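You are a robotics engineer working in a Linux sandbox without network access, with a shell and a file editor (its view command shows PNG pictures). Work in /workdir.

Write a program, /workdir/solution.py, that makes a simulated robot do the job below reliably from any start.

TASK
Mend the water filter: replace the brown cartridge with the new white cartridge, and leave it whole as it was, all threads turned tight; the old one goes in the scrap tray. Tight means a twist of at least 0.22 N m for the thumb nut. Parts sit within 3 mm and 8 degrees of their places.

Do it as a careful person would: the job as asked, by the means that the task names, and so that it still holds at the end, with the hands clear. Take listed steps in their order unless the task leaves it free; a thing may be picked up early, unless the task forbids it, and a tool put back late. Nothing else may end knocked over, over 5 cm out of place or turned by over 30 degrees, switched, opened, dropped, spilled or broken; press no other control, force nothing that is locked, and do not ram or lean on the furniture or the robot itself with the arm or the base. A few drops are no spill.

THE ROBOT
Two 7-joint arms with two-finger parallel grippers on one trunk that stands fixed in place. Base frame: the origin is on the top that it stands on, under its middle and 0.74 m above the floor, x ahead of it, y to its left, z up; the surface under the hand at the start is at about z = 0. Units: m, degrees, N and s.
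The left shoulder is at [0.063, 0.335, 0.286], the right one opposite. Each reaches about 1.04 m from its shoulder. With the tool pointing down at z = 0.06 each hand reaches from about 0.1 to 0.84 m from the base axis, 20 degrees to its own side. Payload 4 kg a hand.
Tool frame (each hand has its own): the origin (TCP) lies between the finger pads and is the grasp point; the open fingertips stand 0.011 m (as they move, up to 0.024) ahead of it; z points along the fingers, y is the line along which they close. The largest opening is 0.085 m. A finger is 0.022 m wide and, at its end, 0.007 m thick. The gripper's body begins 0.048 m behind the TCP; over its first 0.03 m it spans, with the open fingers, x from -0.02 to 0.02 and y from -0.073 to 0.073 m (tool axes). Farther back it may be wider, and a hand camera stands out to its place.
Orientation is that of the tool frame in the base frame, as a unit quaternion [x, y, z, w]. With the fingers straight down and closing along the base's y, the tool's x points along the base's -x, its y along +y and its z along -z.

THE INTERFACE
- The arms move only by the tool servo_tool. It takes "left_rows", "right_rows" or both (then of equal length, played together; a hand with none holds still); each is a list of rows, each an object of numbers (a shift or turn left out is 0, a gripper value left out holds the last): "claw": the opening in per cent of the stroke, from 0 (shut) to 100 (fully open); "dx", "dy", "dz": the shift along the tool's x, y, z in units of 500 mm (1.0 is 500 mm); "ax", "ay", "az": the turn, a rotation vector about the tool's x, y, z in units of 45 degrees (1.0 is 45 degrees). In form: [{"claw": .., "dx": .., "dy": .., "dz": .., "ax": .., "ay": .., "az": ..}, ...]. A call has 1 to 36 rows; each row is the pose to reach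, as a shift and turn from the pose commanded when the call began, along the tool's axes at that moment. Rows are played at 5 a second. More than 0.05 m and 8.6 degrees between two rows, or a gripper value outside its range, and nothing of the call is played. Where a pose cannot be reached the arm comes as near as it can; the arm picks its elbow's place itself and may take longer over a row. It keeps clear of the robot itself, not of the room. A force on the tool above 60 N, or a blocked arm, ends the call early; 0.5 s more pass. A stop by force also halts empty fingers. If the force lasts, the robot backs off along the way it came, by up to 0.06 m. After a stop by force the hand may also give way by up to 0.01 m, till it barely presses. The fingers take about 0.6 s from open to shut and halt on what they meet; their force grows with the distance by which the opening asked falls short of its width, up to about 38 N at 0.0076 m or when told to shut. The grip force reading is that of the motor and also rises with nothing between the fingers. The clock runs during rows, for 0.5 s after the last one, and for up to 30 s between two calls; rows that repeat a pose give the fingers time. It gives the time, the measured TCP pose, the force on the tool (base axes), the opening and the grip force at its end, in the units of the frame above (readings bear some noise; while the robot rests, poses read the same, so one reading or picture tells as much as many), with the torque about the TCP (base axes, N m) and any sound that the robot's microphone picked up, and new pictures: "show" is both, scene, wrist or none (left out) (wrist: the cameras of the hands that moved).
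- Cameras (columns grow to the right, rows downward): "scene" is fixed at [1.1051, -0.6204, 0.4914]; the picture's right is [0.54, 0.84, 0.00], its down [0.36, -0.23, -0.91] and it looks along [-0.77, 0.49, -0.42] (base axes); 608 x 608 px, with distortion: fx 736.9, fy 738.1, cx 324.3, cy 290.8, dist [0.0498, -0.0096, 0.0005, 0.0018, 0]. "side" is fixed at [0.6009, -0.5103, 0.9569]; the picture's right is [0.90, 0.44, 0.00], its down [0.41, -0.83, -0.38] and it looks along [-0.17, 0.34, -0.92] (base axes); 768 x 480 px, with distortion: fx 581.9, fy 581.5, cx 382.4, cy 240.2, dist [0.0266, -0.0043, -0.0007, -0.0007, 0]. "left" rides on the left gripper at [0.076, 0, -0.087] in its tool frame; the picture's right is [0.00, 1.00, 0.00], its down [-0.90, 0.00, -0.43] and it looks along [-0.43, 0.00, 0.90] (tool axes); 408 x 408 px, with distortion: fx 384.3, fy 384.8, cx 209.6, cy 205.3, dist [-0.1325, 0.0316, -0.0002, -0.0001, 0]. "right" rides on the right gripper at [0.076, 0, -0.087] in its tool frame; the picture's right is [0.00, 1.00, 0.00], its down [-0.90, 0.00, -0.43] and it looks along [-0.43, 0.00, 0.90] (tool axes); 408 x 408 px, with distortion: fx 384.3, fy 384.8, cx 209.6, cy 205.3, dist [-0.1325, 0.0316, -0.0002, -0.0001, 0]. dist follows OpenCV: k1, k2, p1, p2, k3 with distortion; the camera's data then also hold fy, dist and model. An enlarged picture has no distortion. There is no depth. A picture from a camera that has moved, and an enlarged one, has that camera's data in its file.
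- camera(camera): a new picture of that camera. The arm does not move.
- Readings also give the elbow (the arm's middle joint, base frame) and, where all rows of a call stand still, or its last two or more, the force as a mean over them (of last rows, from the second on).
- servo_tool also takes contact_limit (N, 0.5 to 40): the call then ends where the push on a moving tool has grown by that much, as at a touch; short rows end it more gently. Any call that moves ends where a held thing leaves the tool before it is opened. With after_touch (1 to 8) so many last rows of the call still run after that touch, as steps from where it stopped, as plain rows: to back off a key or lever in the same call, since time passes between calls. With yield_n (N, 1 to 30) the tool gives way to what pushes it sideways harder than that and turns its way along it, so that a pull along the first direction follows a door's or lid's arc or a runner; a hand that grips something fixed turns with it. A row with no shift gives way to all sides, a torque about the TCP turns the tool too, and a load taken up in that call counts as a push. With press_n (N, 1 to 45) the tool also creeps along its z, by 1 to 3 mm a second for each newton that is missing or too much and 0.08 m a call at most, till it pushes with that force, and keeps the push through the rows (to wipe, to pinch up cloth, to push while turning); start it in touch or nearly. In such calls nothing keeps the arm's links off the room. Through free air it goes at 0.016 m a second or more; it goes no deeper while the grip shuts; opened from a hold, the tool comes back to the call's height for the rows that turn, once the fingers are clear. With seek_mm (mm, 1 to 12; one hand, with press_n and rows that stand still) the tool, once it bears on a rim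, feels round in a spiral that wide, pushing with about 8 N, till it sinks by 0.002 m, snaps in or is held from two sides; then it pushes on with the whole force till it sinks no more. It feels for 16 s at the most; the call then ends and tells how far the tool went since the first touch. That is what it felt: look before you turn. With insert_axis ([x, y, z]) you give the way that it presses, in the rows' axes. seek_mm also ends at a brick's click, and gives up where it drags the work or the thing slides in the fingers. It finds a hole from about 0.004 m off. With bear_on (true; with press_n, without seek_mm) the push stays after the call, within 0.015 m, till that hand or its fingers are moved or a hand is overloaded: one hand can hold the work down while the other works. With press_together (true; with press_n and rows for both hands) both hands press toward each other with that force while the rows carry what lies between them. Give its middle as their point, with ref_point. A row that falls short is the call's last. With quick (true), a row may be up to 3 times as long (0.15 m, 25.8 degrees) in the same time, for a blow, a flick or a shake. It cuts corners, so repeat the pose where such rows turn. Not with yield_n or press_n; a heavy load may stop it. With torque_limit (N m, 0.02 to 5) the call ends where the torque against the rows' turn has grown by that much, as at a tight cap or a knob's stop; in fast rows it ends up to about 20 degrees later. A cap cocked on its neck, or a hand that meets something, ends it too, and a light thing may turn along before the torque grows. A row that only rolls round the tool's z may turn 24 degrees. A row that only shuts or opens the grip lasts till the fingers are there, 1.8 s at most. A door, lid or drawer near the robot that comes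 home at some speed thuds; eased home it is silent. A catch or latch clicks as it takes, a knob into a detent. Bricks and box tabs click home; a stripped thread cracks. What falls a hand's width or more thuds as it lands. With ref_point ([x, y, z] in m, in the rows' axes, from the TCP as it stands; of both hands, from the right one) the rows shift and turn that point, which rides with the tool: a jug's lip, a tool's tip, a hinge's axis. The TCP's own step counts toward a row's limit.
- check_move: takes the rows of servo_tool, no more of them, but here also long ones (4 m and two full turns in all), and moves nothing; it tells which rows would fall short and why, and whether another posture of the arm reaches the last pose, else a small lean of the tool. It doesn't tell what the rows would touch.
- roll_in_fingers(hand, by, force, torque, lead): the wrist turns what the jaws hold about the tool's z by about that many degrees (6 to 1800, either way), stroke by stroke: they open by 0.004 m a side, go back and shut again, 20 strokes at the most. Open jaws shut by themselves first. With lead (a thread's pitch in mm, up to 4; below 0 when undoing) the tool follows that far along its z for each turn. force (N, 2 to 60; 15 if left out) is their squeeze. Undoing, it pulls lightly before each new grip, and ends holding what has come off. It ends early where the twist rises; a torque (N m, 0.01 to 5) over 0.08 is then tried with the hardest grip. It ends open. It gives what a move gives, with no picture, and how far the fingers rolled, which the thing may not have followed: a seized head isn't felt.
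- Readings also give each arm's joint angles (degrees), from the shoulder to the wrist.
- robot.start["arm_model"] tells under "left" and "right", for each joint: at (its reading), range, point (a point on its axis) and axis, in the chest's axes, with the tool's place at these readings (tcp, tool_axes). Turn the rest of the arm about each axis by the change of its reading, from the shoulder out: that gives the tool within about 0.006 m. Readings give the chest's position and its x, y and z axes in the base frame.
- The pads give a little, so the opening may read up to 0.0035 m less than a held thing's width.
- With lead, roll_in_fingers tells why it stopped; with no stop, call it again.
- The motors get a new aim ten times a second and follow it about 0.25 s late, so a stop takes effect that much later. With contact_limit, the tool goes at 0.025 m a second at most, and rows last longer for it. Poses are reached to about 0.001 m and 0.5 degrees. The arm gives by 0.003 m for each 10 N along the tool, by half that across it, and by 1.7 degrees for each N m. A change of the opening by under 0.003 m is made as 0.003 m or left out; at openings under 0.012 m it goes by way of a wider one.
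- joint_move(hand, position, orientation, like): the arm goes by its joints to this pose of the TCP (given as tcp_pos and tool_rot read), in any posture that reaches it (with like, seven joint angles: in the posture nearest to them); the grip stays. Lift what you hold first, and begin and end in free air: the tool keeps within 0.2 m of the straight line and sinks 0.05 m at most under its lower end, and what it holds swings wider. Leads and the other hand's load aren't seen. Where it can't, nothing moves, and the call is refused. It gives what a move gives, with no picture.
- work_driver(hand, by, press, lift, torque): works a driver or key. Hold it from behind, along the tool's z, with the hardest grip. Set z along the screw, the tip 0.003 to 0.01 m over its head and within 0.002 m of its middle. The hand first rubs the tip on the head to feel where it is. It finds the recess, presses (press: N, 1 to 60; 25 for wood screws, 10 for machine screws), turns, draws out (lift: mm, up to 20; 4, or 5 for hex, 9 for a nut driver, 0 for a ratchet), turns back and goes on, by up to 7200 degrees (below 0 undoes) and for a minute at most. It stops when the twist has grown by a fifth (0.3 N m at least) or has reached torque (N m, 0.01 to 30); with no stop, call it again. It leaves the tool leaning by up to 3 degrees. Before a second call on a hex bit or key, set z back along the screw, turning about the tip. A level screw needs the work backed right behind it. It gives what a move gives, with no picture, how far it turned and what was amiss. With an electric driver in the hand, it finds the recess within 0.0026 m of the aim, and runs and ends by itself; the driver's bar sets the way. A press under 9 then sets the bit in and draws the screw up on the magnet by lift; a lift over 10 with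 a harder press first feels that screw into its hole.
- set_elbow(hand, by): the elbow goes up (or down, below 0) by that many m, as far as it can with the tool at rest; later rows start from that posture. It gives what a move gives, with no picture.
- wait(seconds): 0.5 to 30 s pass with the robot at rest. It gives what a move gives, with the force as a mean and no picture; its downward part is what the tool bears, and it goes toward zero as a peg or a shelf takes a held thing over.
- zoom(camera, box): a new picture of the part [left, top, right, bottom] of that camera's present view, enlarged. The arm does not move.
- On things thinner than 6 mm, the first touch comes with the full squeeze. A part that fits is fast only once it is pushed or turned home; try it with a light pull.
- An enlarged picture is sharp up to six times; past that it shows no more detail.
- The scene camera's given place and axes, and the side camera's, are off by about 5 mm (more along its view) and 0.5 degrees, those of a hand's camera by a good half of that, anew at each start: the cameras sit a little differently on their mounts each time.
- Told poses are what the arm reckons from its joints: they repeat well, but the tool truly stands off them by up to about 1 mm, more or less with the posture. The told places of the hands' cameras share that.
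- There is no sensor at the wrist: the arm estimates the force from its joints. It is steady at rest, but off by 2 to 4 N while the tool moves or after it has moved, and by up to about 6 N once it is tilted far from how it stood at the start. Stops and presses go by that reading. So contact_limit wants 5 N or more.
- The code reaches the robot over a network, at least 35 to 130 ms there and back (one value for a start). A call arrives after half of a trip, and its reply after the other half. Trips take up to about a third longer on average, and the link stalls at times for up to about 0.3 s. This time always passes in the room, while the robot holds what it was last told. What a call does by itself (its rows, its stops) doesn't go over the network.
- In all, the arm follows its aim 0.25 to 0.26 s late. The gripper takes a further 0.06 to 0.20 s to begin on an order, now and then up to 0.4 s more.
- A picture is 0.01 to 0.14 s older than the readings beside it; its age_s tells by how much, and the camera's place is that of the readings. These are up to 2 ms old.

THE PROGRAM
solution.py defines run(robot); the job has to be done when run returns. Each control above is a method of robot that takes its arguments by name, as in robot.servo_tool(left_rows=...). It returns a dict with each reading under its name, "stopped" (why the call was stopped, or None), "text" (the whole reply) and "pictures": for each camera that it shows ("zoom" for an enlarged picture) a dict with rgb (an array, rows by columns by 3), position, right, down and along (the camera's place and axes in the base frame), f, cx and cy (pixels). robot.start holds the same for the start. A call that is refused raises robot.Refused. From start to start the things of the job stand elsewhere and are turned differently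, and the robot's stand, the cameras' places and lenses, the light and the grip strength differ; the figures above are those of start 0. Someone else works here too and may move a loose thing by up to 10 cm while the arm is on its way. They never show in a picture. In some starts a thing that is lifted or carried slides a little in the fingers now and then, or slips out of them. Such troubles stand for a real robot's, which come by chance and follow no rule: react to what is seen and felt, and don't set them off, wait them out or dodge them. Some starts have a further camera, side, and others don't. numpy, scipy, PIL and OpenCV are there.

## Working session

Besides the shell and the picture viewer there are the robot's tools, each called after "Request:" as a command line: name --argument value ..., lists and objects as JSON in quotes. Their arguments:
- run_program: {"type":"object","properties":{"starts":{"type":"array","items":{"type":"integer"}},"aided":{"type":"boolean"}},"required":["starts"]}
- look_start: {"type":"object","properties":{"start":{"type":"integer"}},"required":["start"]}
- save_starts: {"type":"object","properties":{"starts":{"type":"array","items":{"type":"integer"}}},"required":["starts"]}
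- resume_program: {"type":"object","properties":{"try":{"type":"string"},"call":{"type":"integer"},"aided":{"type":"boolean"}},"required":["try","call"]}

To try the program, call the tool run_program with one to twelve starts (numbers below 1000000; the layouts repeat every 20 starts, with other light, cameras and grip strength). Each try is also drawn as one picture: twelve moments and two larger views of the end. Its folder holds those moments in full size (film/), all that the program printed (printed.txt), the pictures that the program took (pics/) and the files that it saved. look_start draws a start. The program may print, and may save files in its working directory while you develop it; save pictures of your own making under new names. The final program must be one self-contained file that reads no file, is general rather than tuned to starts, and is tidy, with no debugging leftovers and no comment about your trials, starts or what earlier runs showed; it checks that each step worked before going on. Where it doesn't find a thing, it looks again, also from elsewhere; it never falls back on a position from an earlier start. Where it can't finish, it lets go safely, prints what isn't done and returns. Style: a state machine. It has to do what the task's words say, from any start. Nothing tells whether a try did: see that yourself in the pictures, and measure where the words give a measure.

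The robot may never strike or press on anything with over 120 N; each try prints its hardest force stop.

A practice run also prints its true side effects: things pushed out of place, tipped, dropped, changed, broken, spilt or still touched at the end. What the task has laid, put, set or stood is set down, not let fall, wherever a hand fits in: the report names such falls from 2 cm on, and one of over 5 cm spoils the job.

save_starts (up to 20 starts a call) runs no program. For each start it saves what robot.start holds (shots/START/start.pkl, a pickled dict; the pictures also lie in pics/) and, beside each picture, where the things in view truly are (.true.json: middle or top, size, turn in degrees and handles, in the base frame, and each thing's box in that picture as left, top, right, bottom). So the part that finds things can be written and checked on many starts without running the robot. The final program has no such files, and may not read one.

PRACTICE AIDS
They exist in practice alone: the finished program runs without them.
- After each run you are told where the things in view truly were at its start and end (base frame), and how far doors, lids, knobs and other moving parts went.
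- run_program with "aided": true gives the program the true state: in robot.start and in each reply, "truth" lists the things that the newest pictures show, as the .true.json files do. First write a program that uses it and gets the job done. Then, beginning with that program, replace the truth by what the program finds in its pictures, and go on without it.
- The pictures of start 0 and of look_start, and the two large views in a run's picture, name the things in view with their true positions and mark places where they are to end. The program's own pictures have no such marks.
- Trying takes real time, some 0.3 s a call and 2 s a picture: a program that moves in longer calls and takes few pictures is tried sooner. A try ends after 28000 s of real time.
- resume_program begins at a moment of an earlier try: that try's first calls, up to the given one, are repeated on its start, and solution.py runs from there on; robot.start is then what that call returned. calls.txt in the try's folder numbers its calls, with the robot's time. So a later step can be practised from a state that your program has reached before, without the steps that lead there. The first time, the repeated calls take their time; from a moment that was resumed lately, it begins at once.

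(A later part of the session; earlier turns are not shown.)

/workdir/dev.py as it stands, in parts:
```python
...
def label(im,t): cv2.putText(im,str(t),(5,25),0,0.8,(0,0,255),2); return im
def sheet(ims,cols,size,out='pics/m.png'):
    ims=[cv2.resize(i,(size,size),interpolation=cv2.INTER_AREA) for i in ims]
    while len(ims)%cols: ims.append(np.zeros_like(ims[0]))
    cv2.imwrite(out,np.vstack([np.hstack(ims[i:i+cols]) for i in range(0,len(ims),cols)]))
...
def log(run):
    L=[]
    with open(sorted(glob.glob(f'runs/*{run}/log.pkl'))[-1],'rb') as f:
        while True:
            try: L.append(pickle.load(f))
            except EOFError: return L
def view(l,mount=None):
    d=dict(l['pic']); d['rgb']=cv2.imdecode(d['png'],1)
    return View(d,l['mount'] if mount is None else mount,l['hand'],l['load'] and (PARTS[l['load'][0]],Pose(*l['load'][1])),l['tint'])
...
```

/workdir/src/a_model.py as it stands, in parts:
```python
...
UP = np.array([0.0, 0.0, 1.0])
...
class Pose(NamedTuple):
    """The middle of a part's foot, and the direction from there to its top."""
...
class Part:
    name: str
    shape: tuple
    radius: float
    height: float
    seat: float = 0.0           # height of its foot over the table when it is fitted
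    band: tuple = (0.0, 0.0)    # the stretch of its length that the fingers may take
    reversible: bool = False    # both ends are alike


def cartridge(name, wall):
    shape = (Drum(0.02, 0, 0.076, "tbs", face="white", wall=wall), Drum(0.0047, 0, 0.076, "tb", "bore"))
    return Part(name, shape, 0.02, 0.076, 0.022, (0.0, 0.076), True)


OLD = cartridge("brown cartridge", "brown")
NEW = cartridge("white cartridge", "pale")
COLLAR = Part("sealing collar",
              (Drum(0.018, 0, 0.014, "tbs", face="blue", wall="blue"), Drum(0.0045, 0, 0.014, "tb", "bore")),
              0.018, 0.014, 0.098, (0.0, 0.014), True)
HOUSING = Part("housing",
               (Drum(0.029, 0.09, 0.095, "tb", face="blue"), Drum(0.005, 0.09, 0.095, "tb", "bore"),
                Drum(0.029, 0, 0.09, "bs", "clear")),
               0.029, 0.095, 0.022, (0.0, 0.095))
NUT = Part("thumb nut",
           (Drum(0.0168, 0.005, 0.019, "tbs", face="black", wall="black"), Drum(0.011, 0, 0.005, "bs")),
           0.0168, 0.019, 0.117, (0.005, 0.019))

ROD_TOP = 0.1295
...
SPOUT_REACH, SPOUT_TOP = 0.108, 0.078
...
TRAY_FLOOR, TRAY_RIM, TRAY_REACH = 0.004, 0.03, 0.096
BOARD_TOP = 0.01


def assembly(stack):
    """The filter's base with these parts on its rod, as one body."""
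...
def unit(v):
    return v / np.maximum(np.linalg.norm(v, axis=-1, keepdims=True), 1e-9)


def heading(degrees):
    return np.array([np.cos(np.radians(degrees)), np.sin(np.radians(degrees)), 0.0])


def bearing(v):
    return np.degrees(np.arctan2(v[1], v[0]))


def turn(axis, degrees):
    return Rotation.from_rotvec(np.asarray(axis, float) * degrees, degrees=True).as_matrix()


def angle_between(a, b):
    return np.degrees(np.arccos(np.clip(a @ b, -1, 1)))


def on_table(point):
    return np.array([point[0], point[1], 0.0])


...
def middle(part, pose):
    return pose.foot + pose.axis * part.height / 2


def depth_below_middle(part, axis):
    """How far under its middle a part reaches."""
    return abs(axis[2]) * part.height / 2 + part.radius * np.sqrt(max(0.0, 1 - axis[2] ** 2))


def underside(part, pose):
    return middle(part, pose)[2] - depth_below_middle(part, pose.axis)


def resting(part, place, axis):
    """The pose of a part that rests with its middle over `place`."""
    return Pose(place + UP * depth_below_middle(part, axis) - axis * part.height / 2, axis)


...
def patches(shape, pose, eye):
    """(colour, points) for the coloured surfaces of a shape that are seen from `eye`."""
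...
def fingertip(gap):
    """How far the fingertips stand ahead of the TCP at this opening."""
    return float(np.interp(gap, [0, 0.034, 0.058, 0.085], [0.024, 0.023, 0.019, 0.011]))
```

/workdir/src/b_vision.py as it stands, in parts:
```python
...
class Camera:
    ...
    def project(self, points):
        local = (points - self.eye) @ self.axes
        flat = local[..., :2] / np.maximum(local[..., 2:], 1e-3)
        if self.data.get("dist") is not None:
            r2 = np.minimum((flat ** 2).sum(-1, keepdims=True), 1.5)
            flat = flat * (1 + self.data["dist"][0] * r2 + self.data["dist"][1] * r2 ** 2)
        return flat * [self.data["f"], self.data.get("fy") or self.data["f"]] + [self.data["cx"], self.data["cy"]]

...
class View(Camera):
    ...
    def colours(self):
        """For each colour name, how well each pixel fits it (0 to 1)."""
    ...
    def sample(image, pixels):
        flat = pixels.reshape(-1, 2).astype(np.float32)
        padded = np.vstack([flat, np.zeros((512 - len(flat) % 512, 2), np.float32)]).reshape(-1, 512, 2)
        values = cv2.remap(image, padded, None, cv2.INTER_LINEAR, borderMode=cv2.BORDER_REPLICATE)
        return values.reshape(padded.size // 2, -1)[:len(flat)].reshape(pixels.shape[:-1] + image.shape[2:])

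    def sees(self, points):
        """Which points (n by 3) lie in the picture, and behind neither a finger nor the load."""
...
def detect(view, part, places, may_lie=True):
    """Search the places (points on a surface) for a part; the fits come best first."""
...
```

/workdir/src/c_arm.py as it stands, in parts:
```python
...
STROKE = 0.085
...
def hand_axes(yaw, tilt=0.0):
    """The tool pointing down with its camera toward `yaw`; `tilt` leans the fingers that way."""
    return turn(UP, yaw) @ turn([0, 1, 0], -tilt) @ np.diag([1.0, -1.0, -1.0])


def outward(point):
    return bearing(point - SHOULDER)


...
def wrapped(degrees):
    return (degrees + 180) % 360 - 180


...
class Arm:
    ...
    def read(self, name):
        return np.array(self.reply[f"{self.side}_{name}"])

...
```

View /workdir/pics/m.png

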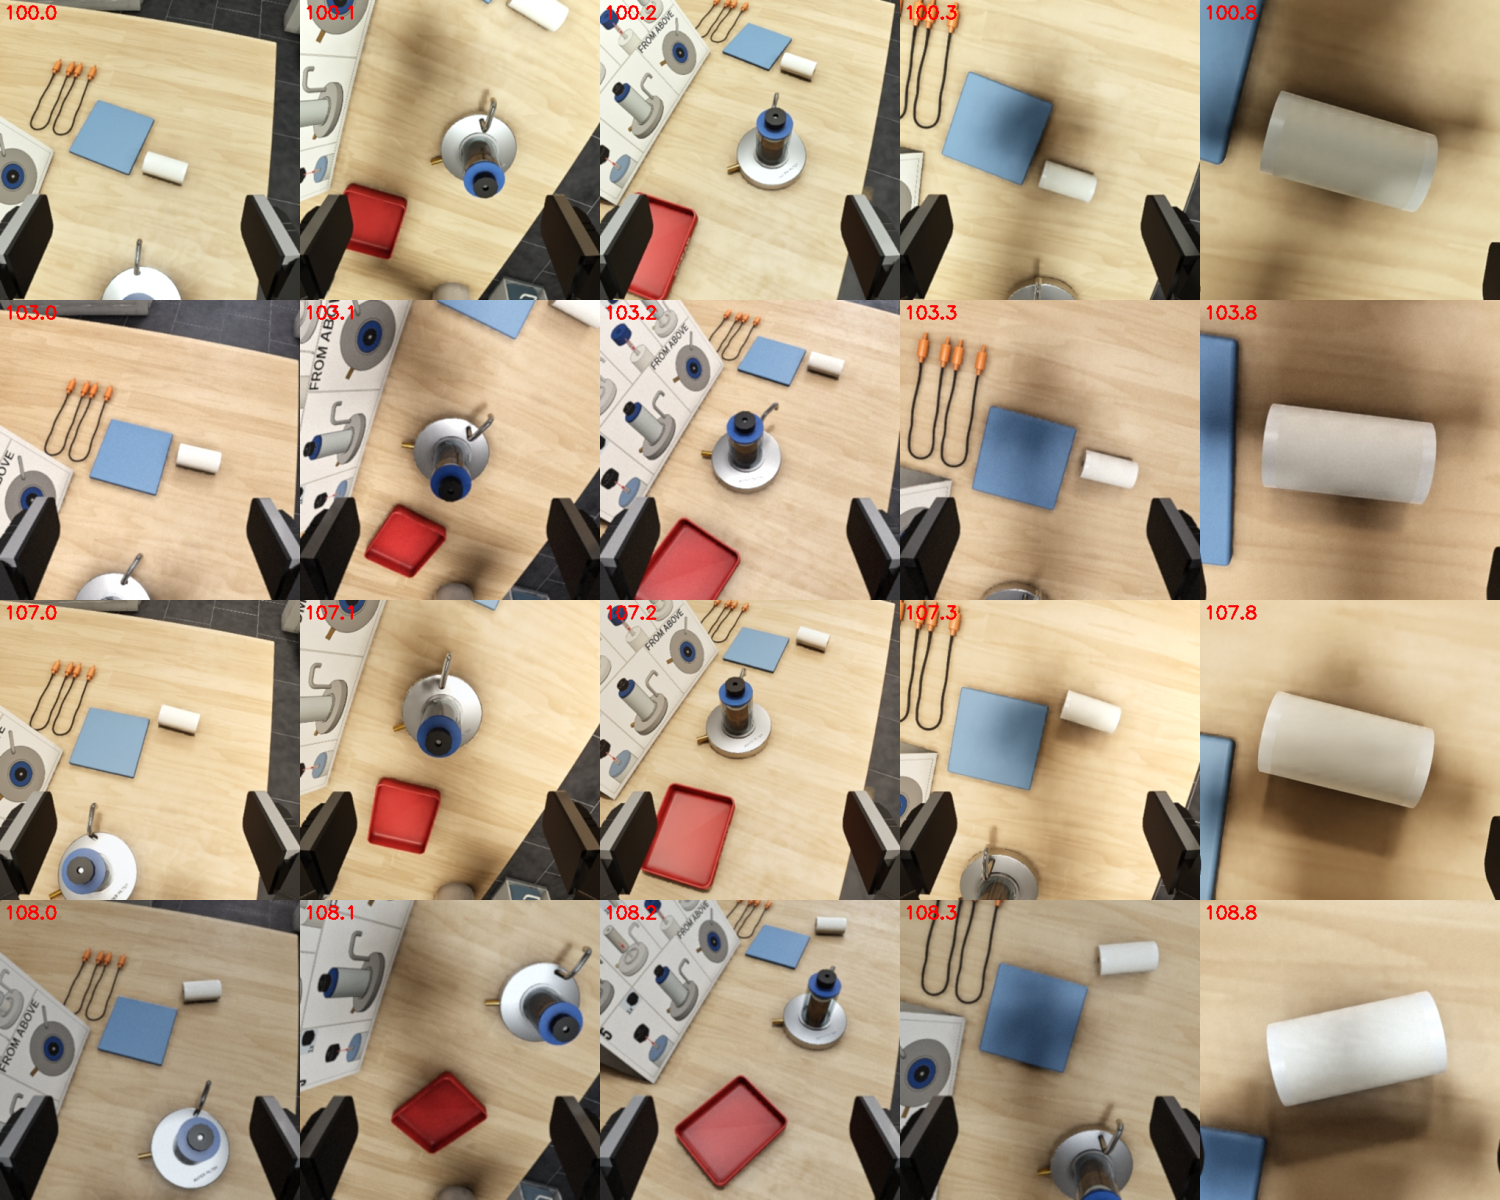

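View /workdir/pics/n.png

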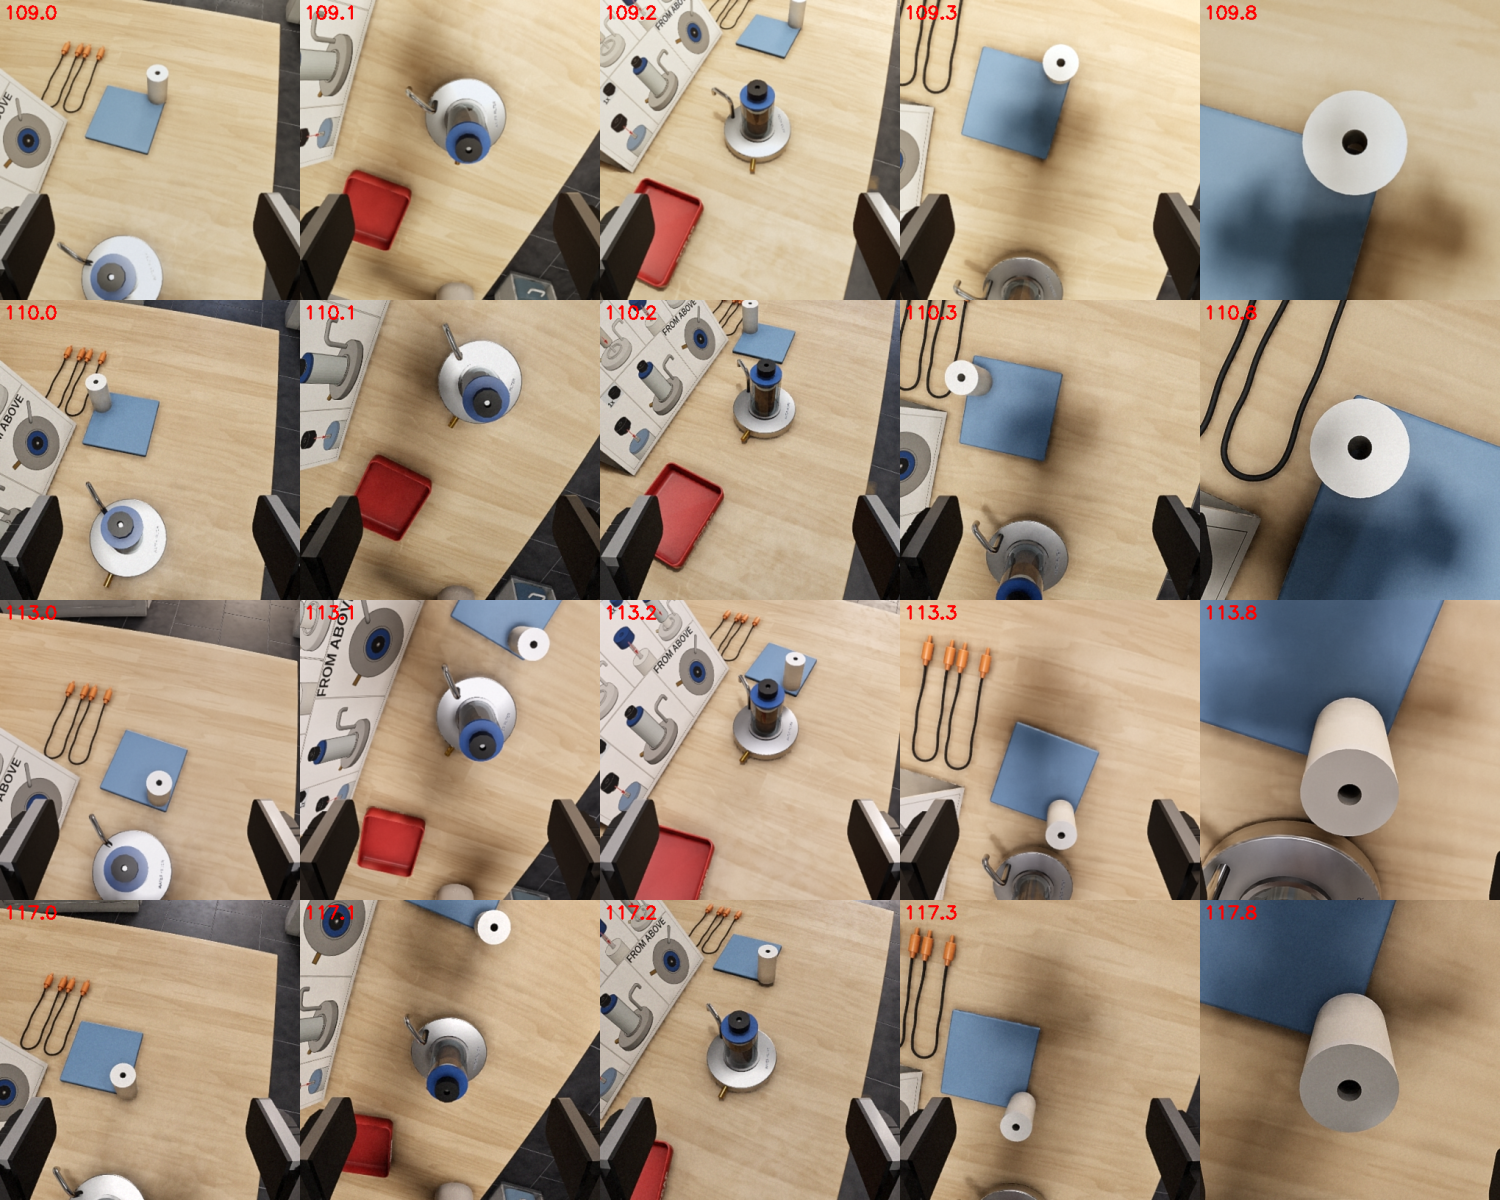

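```bash
cd /workdir; cat > t7.py <<'E'
from dev import *
xs,ys=np.arange(0.1,1.0,0.004),np.arange(-0.5,0.15,0.004)
G=np.stack(np.meshgrid(xs,ys,[0.0],indexing='ij'),-1).reshape(-1,3)
F=assembly([OLD,COLLAR,HOUSING,NUT])
for s in (100,103,107,108,109,110,113,117):
    L=log(f'start{s}')
    T={}
    for l in L:
        for t in l['truth']: T[t['name']]=t
    for i in (0,1,2):
        v=view(L[i])
        for part,name,lie,z in ((F,'thumb nut',False,0),(NEW,'white cartridge',True,0.005)):
            t0=time.time(); fs=detect(v,part,G+z*UP,lie)
            c=np.array(T[name]['centre'])
            print(s,i,name[:5],f'{time.time()-t0:.1f}s tint {v.wood_tint:.2f}',' | '.join(f"{np.linalg.norm((middle(part,f.pose)-c)[:2])*1000:.0f}mm az{f.pose.axis[2]:.0f} e{f.edges:.2f} c{f.colour:.2f}" for f in fs[:3]))
E
python3 t7.py
```

```text
100 0 thumb 0.1s tint -0.30 
100 0 white 2.3s tint -0.30 4mm az0 e0.97 c1.00 | 305mm az0 e0.54 c1.00 | 240mm az0 e0.44 c1.00
100 1 thumb 0.2s tint -0.32 4mm az1 e0.83 c0.11 | 301mm az1 e0.29 c1.00 | 263mm az1 e0.23 c0.19
100 1 white 2.6s tint -0.32 6mm az0 e0.78 c1.00 | 597mm az0 e0.56 c0.96 | 586mm az1 e0.54 c0.98
100 2 thumb 0.2s tint -0.26 7mm az1 e0.82 c0.80
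100 2 white 3.6s tint -0.26 7mm az0 e0.72 c0.99 | 448mm az0 e0.63 c0.86 | 11mm az0 e0.52 c0.99
103 0 thumb 0.1s tint -0.32 
103 0 white 2.6s tint -0.32 0mm az0 e0.92 c1.00 | 350mm az0 e0.61 c1.00 | 366mm az0 e0.58 c1.00
103 1 thumb 0.2s tint -0.35 2mm az1 e0.66 c0.36 | 329mm az1 e0.32 c1.00 | 313mm az1 e0.29 c1.00
103 1 white 2.4s tint -0.35 386mm az0 e0.60 c1.00 | 391mm az0 e0.59 c1.00 | 397mm az0 e0.59 c1.00
103 2 thumb 0.2s tint -0.28 5mm az1 e0.79 c0.55 | 15mm az1 e0.18 c0.00
103 2 white 4.0s tint -0.28 4mm az0 e0.98 c1.00 | 367mm az0 e0.46 c1.00 | 411mm az0 e0.43 c1.00
107 0 thumb 0.1s tint -0.32 5mm az1 e0.90 c0.80
107 0 white 2.5s tint -0.32 4mm az0 e0.99 c1.00 | 331mm az0 e0.45 c0.70 | 249mm az0 e0.36 c0.94
107 1 thumb 0.2s tint -0.34 3mm az1 e0.72 c0.62 | 356mm az1 e0.33 c0.18 | 417mm az1 e0.13 c1.00
107 1 white 2.1s tint -0.34 679mm az1 e0.59 c0.93 | 690mm az0 e0.57 c0.64 | 540mm az0 e0.43 c1.00
107 2 thumb 0.2s tint -0.28 8mm az1 e0.80 c0.99
107 2 white 3.8s tint -0.28 538mm az0 e0.70 c1.00 | 5mm az0 e0.76 c0.87 | 538mm az0 e0.65 c1.00
108 0 thumb 0.2s tint -0.29 4mm az1 e0.94 c0.86 | 258mm az1 e0.16 c0.47 | 252mm az1 e0.14 c0.25
108 0 white 2.7s tint -0.29 10mm az0 e0.74 c1.00 | 404mm az0 e0.56 c1.00 | 373mm az0 e0.53 c1.00
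108 1 thumb 0.2s tint -0.32 5mm az1 e0.84 c0.13 | 388mm az1 e0.22 c1.00 | 345mm az1 e0.23 c0.55
108 1 white 2.2s tint -0.32 444mm az0 e0.55 c1.00 | 462mm az0 e0.43 c1.00 | 485mm az0 e0.46 c0.90
108 2 thumb 0.2s tint -0.26 3mm az1 e0.74 c0.76
108 2 white 4.0s tint -0.26 17mm az0 e0.66 c0.99 | 23mm az0 e0.64 c0.83 | 351mm az0 e0.54 c1.00
109 0 thumb 0.2s tint -0.29 3mm az1 e0.91 c0.58 | 19mm az1 e0.15 c0.21 | 246mm az1 e0.14 c0.29
109 0 white 2.7s tint -0.29 12mm az1 e0.73 c1.00 | 31mm az0 e0.52 c0.94 | 356mm az0 e0.45 c0.85
109 1 thumb 0.1s tint -0.31 7mm az1 e0.77 c0.20
109 1 white 2.4s tint -0.31 721mm az1 e0.61 c1.00 | 726mm az0 e0.55 c1.00 | 745mm az0 e0.54 c0.99
109 2 thumb 0.2s tint -0.24 9mm az1 e0.70 c0.97
109 2 white 4.0s tint -0.24 26mm az1 e0.94 c1.00 | 324mm az1 e0.45 c1.00 | 507mm az0 e0.44 c1.00
110 0 thumb 0.2s tint -0.32 2mm az1 e0.93 c0.50 | 192mm az1 e0.16 c0.18
110 0 white 2.5s tint -0.32 4mm az1 e0.94 c1.00 | 233mm az0 e0.53 c1.00 | 187mm az0 e0.45 c1.00
110 1 thumb 0.2s tint -0.34 3mm az1 e0.89 c0.34 | 414mm az1 e0.36 c1.00 | 244mm az1 e0.22 c1.00
110 1 white 2.2s tint -0.34 749mm az1 e0.55 c0.88 | 780mm az1 e0.47 c1.00 | 750mm az0 e0.47 c1.00
110 2 thumb 0.2s tint -0.28 2mm az1 e0.71 c0.89 | 318mm az1 e0.16 c1.00 | 23mm az1 e0.28 c0.16
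110 2 white 4.1s tint -0.28 3mm az1 e0.92 c1.00 | 187mm az0 e0.66 c1.00 | 184mm az1 e0.57 c1.00
113 0 thumb 0.1s tint -0.31 3mm az1 e0.86 c0.84
113 0 white 2.7s tint -0.31 5mm az1 e0.77 c1.00 | 308mm az0 e0.49 c1.00 | 261mm az0 e0.47 c0.98
113 1 thumb 0.2s tint -0.34 1mm az1 e0.83 c0.15 | 190mm az1 e0.18 c0.22 | 135mm az1 e0.13 c0.24
113 1 white 2.2s tint -0.34 2mm az1 e0.77 c1.00 | 333mm az0 e0.53 c1.00 | 334mm az0 e0.52 c1.00
113 2 thumb 0.2s tint -0.27 6mm az1 e0.79 c0.90
113 2 white 4.2s tint -0.27 10mm az1 e0.92 c1.00 | 285mm az0 e0.51 c1.00 | 295mm az0 e0.49 c1.00
117 0 thumb 0.1s tint -0.36 
117 0 white 2.4s tint -0.36 7mm az1 e0.53 c1.00 | 200mm az0 e0.55 c0.83 | 182mm az0 e0.47 c1.00
117 1 thumb 0.2s tint -0.38 4mm az1 e0.72 c0.51 | 338mm az1 e0.42 c1.00 | 314mm az1 e0.34 c1.00
117 1 white 2.3s tint -0.38 4mm az1 e0.70 c1.00 | 550mm az0 e0.63 c1.00 | 331mm az0 e0.54 c1.00
117 2 thumb 0.2s tint -0.32 8mm az1 e0.80 c0.59 | 251mm az1 e0.29 c0.75 | 210mm az1 e0.21 c0.30
117 2 white 4.1s tint -0.32 12mm az1 e0.84 c1.00 | 368mm az0 e0.48 c1.00 | 272mm az1 e0.46 c1.00
```

```bash
cd /workdir; cat > src/d_table.py <<'E'
# ------------------------------------------------------------------ the table, and ways to take and put things

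class Table:
    """A map of the table top: where bare wood, the red tray and upright paper have been seen."""
    CELL = 0.004

    def __init__(self):
        xs, ys = np.arange(0.04, 1.04, self.CELL), np.arange(-0.56, 0.24, self.CELL)
        self.grid = np.stack(np.meshgrid(xs, ys, 0.0, indexing="ij"), -1)[:, :, 0]
        self.maps = {name: np.zeros(self.grid.shape[:2], bool) for name in ("wood", "tray", "paper")}

    def note(self, view, replace=False):
        """Add what a picture shows; with `replace`, in place of what was known there."""
        points = self.grid.reshape(-1, 3)
        for name, image, levels in (("wood", view.plain_wood, [0]), ("paper", view.colours["paper"], [0]),
                                    ("tray", view.colours["red"], [TRAY_FLOOR, TRAY_RIM])):
            seen = np.all([view.sees(points + z * UP) for z in levels], 0)
            shown = np.all([view.sample(image, view.project(points + z * UP)) > 0.5 for z in levels], 0)
            known = self.maps[name].reshape(-1)
            known[seen] = shown[seen] if replace else shown[seen] | known[seen]

    def depth_in(self, region):
        """For each cell, how far inside a region it lies."""
        framed = np.pad(region, 1).astype(np.uint8)
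        return cv2.distanceTransform(framed, cv2.DIST_L2, 5)[1:-1, 1:-1] * self.CELL

    def grown(self, region, by):
        return cv2.distanceTransform((~region).astype(np.uint8), cv2.DIST_L2, 5) * self.CELL <= by

    def at(self, values, points):
        cells = np.round((points[..., :2] - self.grid[0, 0, :2]) / self.CELL).astype(int)
        cells = np.clip(cells, 0, np.array(values.shape) - 1)
        return values[cells[..., 0], cells[..., 1]]

    def distance_to(self, start, end=None):
        """For each cell, its distance from a point, or from a line between two, seen from above."""
        offset = self.grid - on_table(start)
        line = np.zeros(3) if end is None else on_table(end - start)
        share = np.clip(offset @ line / max(line @ line, 1e-9), 0, 1)
        return np.linalg.norm(offset - share[..., None] * line, axis=-1)

    def extent(self):
        """The table top, with what stands in the midst of it."""
        wood = self.grown(self.depth_in(self.maps["wood"]) > 0.012, 0.012)
        return ~self.grown(~self.grown(wood, 0.11), 0.11) & self.grown(wood, 0.09) | wood

    def heights(self, site, things):
        """How high things stand: the leaflet, the tray, the filter and the loose parts (part, pose)."""
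        beyond = ~self.extent()
        paper = self.grown(self.depth_in(self.maps["paper"] & beyond) > 0.008, 0.06)
        heights = np.where(paper, np.minimum(1.6 * self.depth_in(beyond), LEAFLET_TOP), 0.0)
        blocks = [(self.grown(self.maps["tray"], 0.006), TRAY_RIM)]
        if site is not None:
            blocks += [(self.distance_to(site) < SPOUT_REACH, SPOUT_TOP),
                       (self.distance_to(site) < HOUSING.radius + 0.008, ROD_TOP + NUT.height)]
        for part, pose in things:
            blocks.append((self.distance_to(pose.foot, pose.foot + part.height * pose.axis) < part.radius + 0.008,
                           middle(part, pose)[2] + depth_below_middle(part, pose.axis)))
        for region, top in blocks:
            heights[region] = np.maximum(heights[region], top)
        return heights


def hand_points(gap):
    """Points that fill the fingers, their links, the wrist and the cameras, in the tool's axes."""
    boxes = [((-0.011, 0.011), sorted((side * gap / 2, side * (gap / 2 + 0.008))), (-0.015, fingertip(0)))
             for side in (-1, 1)]
    boxes += [((-0.02, 0.02), (-gap / 2 - 0.03, gap / 2 + 0.03), (-0.08, -0.025)),
              ((-0.045, 0.045), (-0.045, 0.045), (-0.35, -0.08)),
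              ((0.045, 0.1), (-0.03, 0.03), (-0.18, -0.075))]
    return np.array([point for box in boxes for point in itertools.product(
        *(np.linspace(low, high, int((high - low) / 0.022) + 2) for low, high in box))])


def open_gap(part):
    return min(2 * part.radius + 0.018, STROKE)


def stand_off(axes):
    """The way from a grasp back to where the hand stops and looks."""
    return 0.02 * UP - 0.05 * axes[:, 2]


def grasp_tcp(part, pose, axes):
    """Where the TCP goes to take a part across its axis, with the fingertips clear of what it stands on."""
    sin, _, cos = axes.T @ pose.axis * [1, 1, -1]
    beyond = min(part.radius - 0.008, 0.012)
    inset = min(0.016, (part.height - part.neck) / 2)
    corner = beyond * abs(cos) + 0.011 * abs(sin) + 0.002
    if cos > 0.2:
        height = max(part.height - inset, part.neck + corner)
    elif cos < -0.2:
        height = min(part.neck + inset, part.height - corner)
    else:
        height = (part.neck + part.height) / 2
    return pose.foot + height * pose.axis + (beyond - fingertip(2 * part.radius)) * axes[:, 2]


class Option(NamedTuple):
    cost: float
    tcp: np.ndarray
    axes: np.ndarray


def awkwardness(tcp, axes):
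    """What it costs to turn and lean the hand away from its easiest attitude."""
    return (0.002 * abs(wrapped(bearing(axes[:, 0]) - outward(tcp))) + 0.003 * angle_between(axes[:, 2], -UP)
            + 0.5 * abs(axes[2, 1]))


def grasp_options(part, pose):
    """Ways to take a resting part, each with the cost of the regrasps that it leaves to do."""
    ends = [pose] + [Pose(pose.foot + part.height * pose.axis, -pose.axis)] * part.reversible
    fingers = hand_points(open_gap(part) - 0.006)
    for end, slant, spin in itertools.product(ends, SLANTS, range(0, 360, 10)):
        closing = turn(end.axis, spin) @ unit(np.cross(end.axis, heading(outward(end.foot)))
                                              if abs(end.axis[2]) > 0.7 else np.cross(end.axis, UP))
        axes = np.column_stack([np.cross(end.axis, closing), closing, -end.axis]) @ turn([0, 1, 0], slant)
        if axes[2, 2] > -0.49 or axes[2, 0] < -0.51 or abs(axes[2, 1]) > 0.43:
            continue
        tcp = grasp_tcp(part, end, axes)
        lack = (underside(part, end) + 0.0019 - (tcp + fingers @ axes.T)[:, 2].min()) / -axes[2, 2]
        if lack < min(part.radius - 0.012, 0.008):
            regrasps = 0 if slant == 0 else 1 if abs(slant) <= 60 else 2
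            yield Option(regrasps + awkwardness(tcp, axes), tcp - max(lack, 0) * axes[:, 2], axes)


def slant_of(held):
    """The angle, about the closing line, between a held part's axis and the hand's."""
    return np.degrees(np.arctan2(held.axis[0], -held.axis[2]))


def squared(axes, held, axis):
    """The hand's attitude nearest to `axes` that points a held part along `axis`."""
    now = axes @ held.axis
    return turn(unit(np.cross(now, axis)), angle_between(now, axis)) @ axes


def placing_options(part, held, spots, upright_only):
    """Ways to set a held part down: upright if the grasp allows it, else lying. `spots` are (cost, place)."""
    slant = slant_of(held)
    ways = [(0, slant, True), (0.5, slant - 8, True)] if upright_only else \
           [(0, slant, True), (2, wrapped(slant - 90), False), (2, wrapped(slant + 90), False)]
    for (spot_cost, spot), (way_cost, tilt, upright), yaw in itertools.product(spots, ways, range(-120, 121, 30)):
        if not -42 < tilt < 72:
            continue
        axes = hand_axes(outward(spot) + yaw, tilt)
        axis = axes @ held.axis
        axis = axis if upright else unit(on_table(axis))
        axes = squared(axes, held, UP if upright and way_cost == 0 else axis)
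        tcp = resting(part, spot, axes @ held.axis).foot - axes @ held.foot
        yield Option(spot_cost + way_cost + awkwardness(tcp, axes), tcp, axes)


E
python3 - <<'E'
s=open('/workdir/src/a_model.py').read()
s=s.replace('''    band: tuple = (0.0, 0.0)    # the stretch of its length that the fingers may take
''','''    neck: float = 0.0           # the length at its foot that is too slim for the fingers
''')
s=s.replace('0.022, (0.0, 0.076), True)','0.022, reversible=True)').replace('0.098, (0.0, 0.014), True)','0.098, reversible=True)').replace('0.022, (0.0, 0.095))','0.022)').replace('0.117, (0.005, 0.019))','0.117, neck=0.003)')
s=s.replace('BOARD_TOP = 0.01\n','BOARD_TOP = 0.01\nLEAFLET_TOP = 0.27\n')
open('/workdir/src/a_model.py','w').write(s)
s=open('/workdir/src/d_table.py').read()
s=s.replace('class Table:','SLANTS = (0, 20, 30, 60, -30, 90, -90, 150, -120)\n\n\nclass Table:',1)
open('/workdir/src/d_table.py','w').write(s)
E
cat > t8.py <<'E'
from dev import *
F=assembly([OLD,COLLAR,HOUSING,NUT])
ims=[]
for s in (100,103,107,108,109,110,113,117):
    L=log(f'start{s}'); T={t['name']:t for l in L for t in l['truth']}
    tb=Table()
    for i in (0,1): tb.note(view(L[i]))
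    im=np.zeros(tb.grid.shape[:2]+(3,),np.uint8)
    im[tb.extent()]=(90,90,90); im[tb.maps['paper']]=(255,255,255); im[tb.maps['wood']]=(0,160,200); im[tb.maps['tray']]=(0,0,255)
    h=tb.heights(on_table(T['thumb nut']['centre']),[]); 
    im[...,0]=np.maximum(im[...,0],np.clip(h*900,0,255).astype(np.uint8))
    ims.append(label(np.pad(im[::-1,::-1],((0,0),(25,25),(0,0))),s))
    v=view(L[1]); f=detect(v,F,tb.grid[tb.extent()],False)[0]
    print(s,[(c,round(float(v.sample(v.colours[c],v.project(p)).mean()),2),len(p)) for c,p in patches(F.shape,f.pose,v.eye)])
sheet(ims,4,375)
E
python3 t8.py
```

```text
100 [('blue', 1.0, 8), ('black', 1.0, 12), ('black', 0.11, 9)]
103 [('blue', 1.0, 8), ('black', 1.0, 12), ('black', 0.36, 9)]
107 [('blue', 1.0, 9), ('black', 1.0, 12), ('black', 0.62, 9)]
108 [('blue', 1.0, 9), ('black', 1.0, 12), ('black', 0.13, 9)]
109 [('blue', 1.0, 8), ('black', 1.0, 12), ('black', 0.2, 9)]
110 [('blue', 0.99, 9), ('black', 1.0, 12), ('black', 0.34, 9)]
113 [('blue', 1.0, 8), ('black', 1.0, 12), ('black', 0.15, 9)]
117 [('blue', 1.0, 8), ('black', 1.0, 12), ('black', 0.51, 9)]
```

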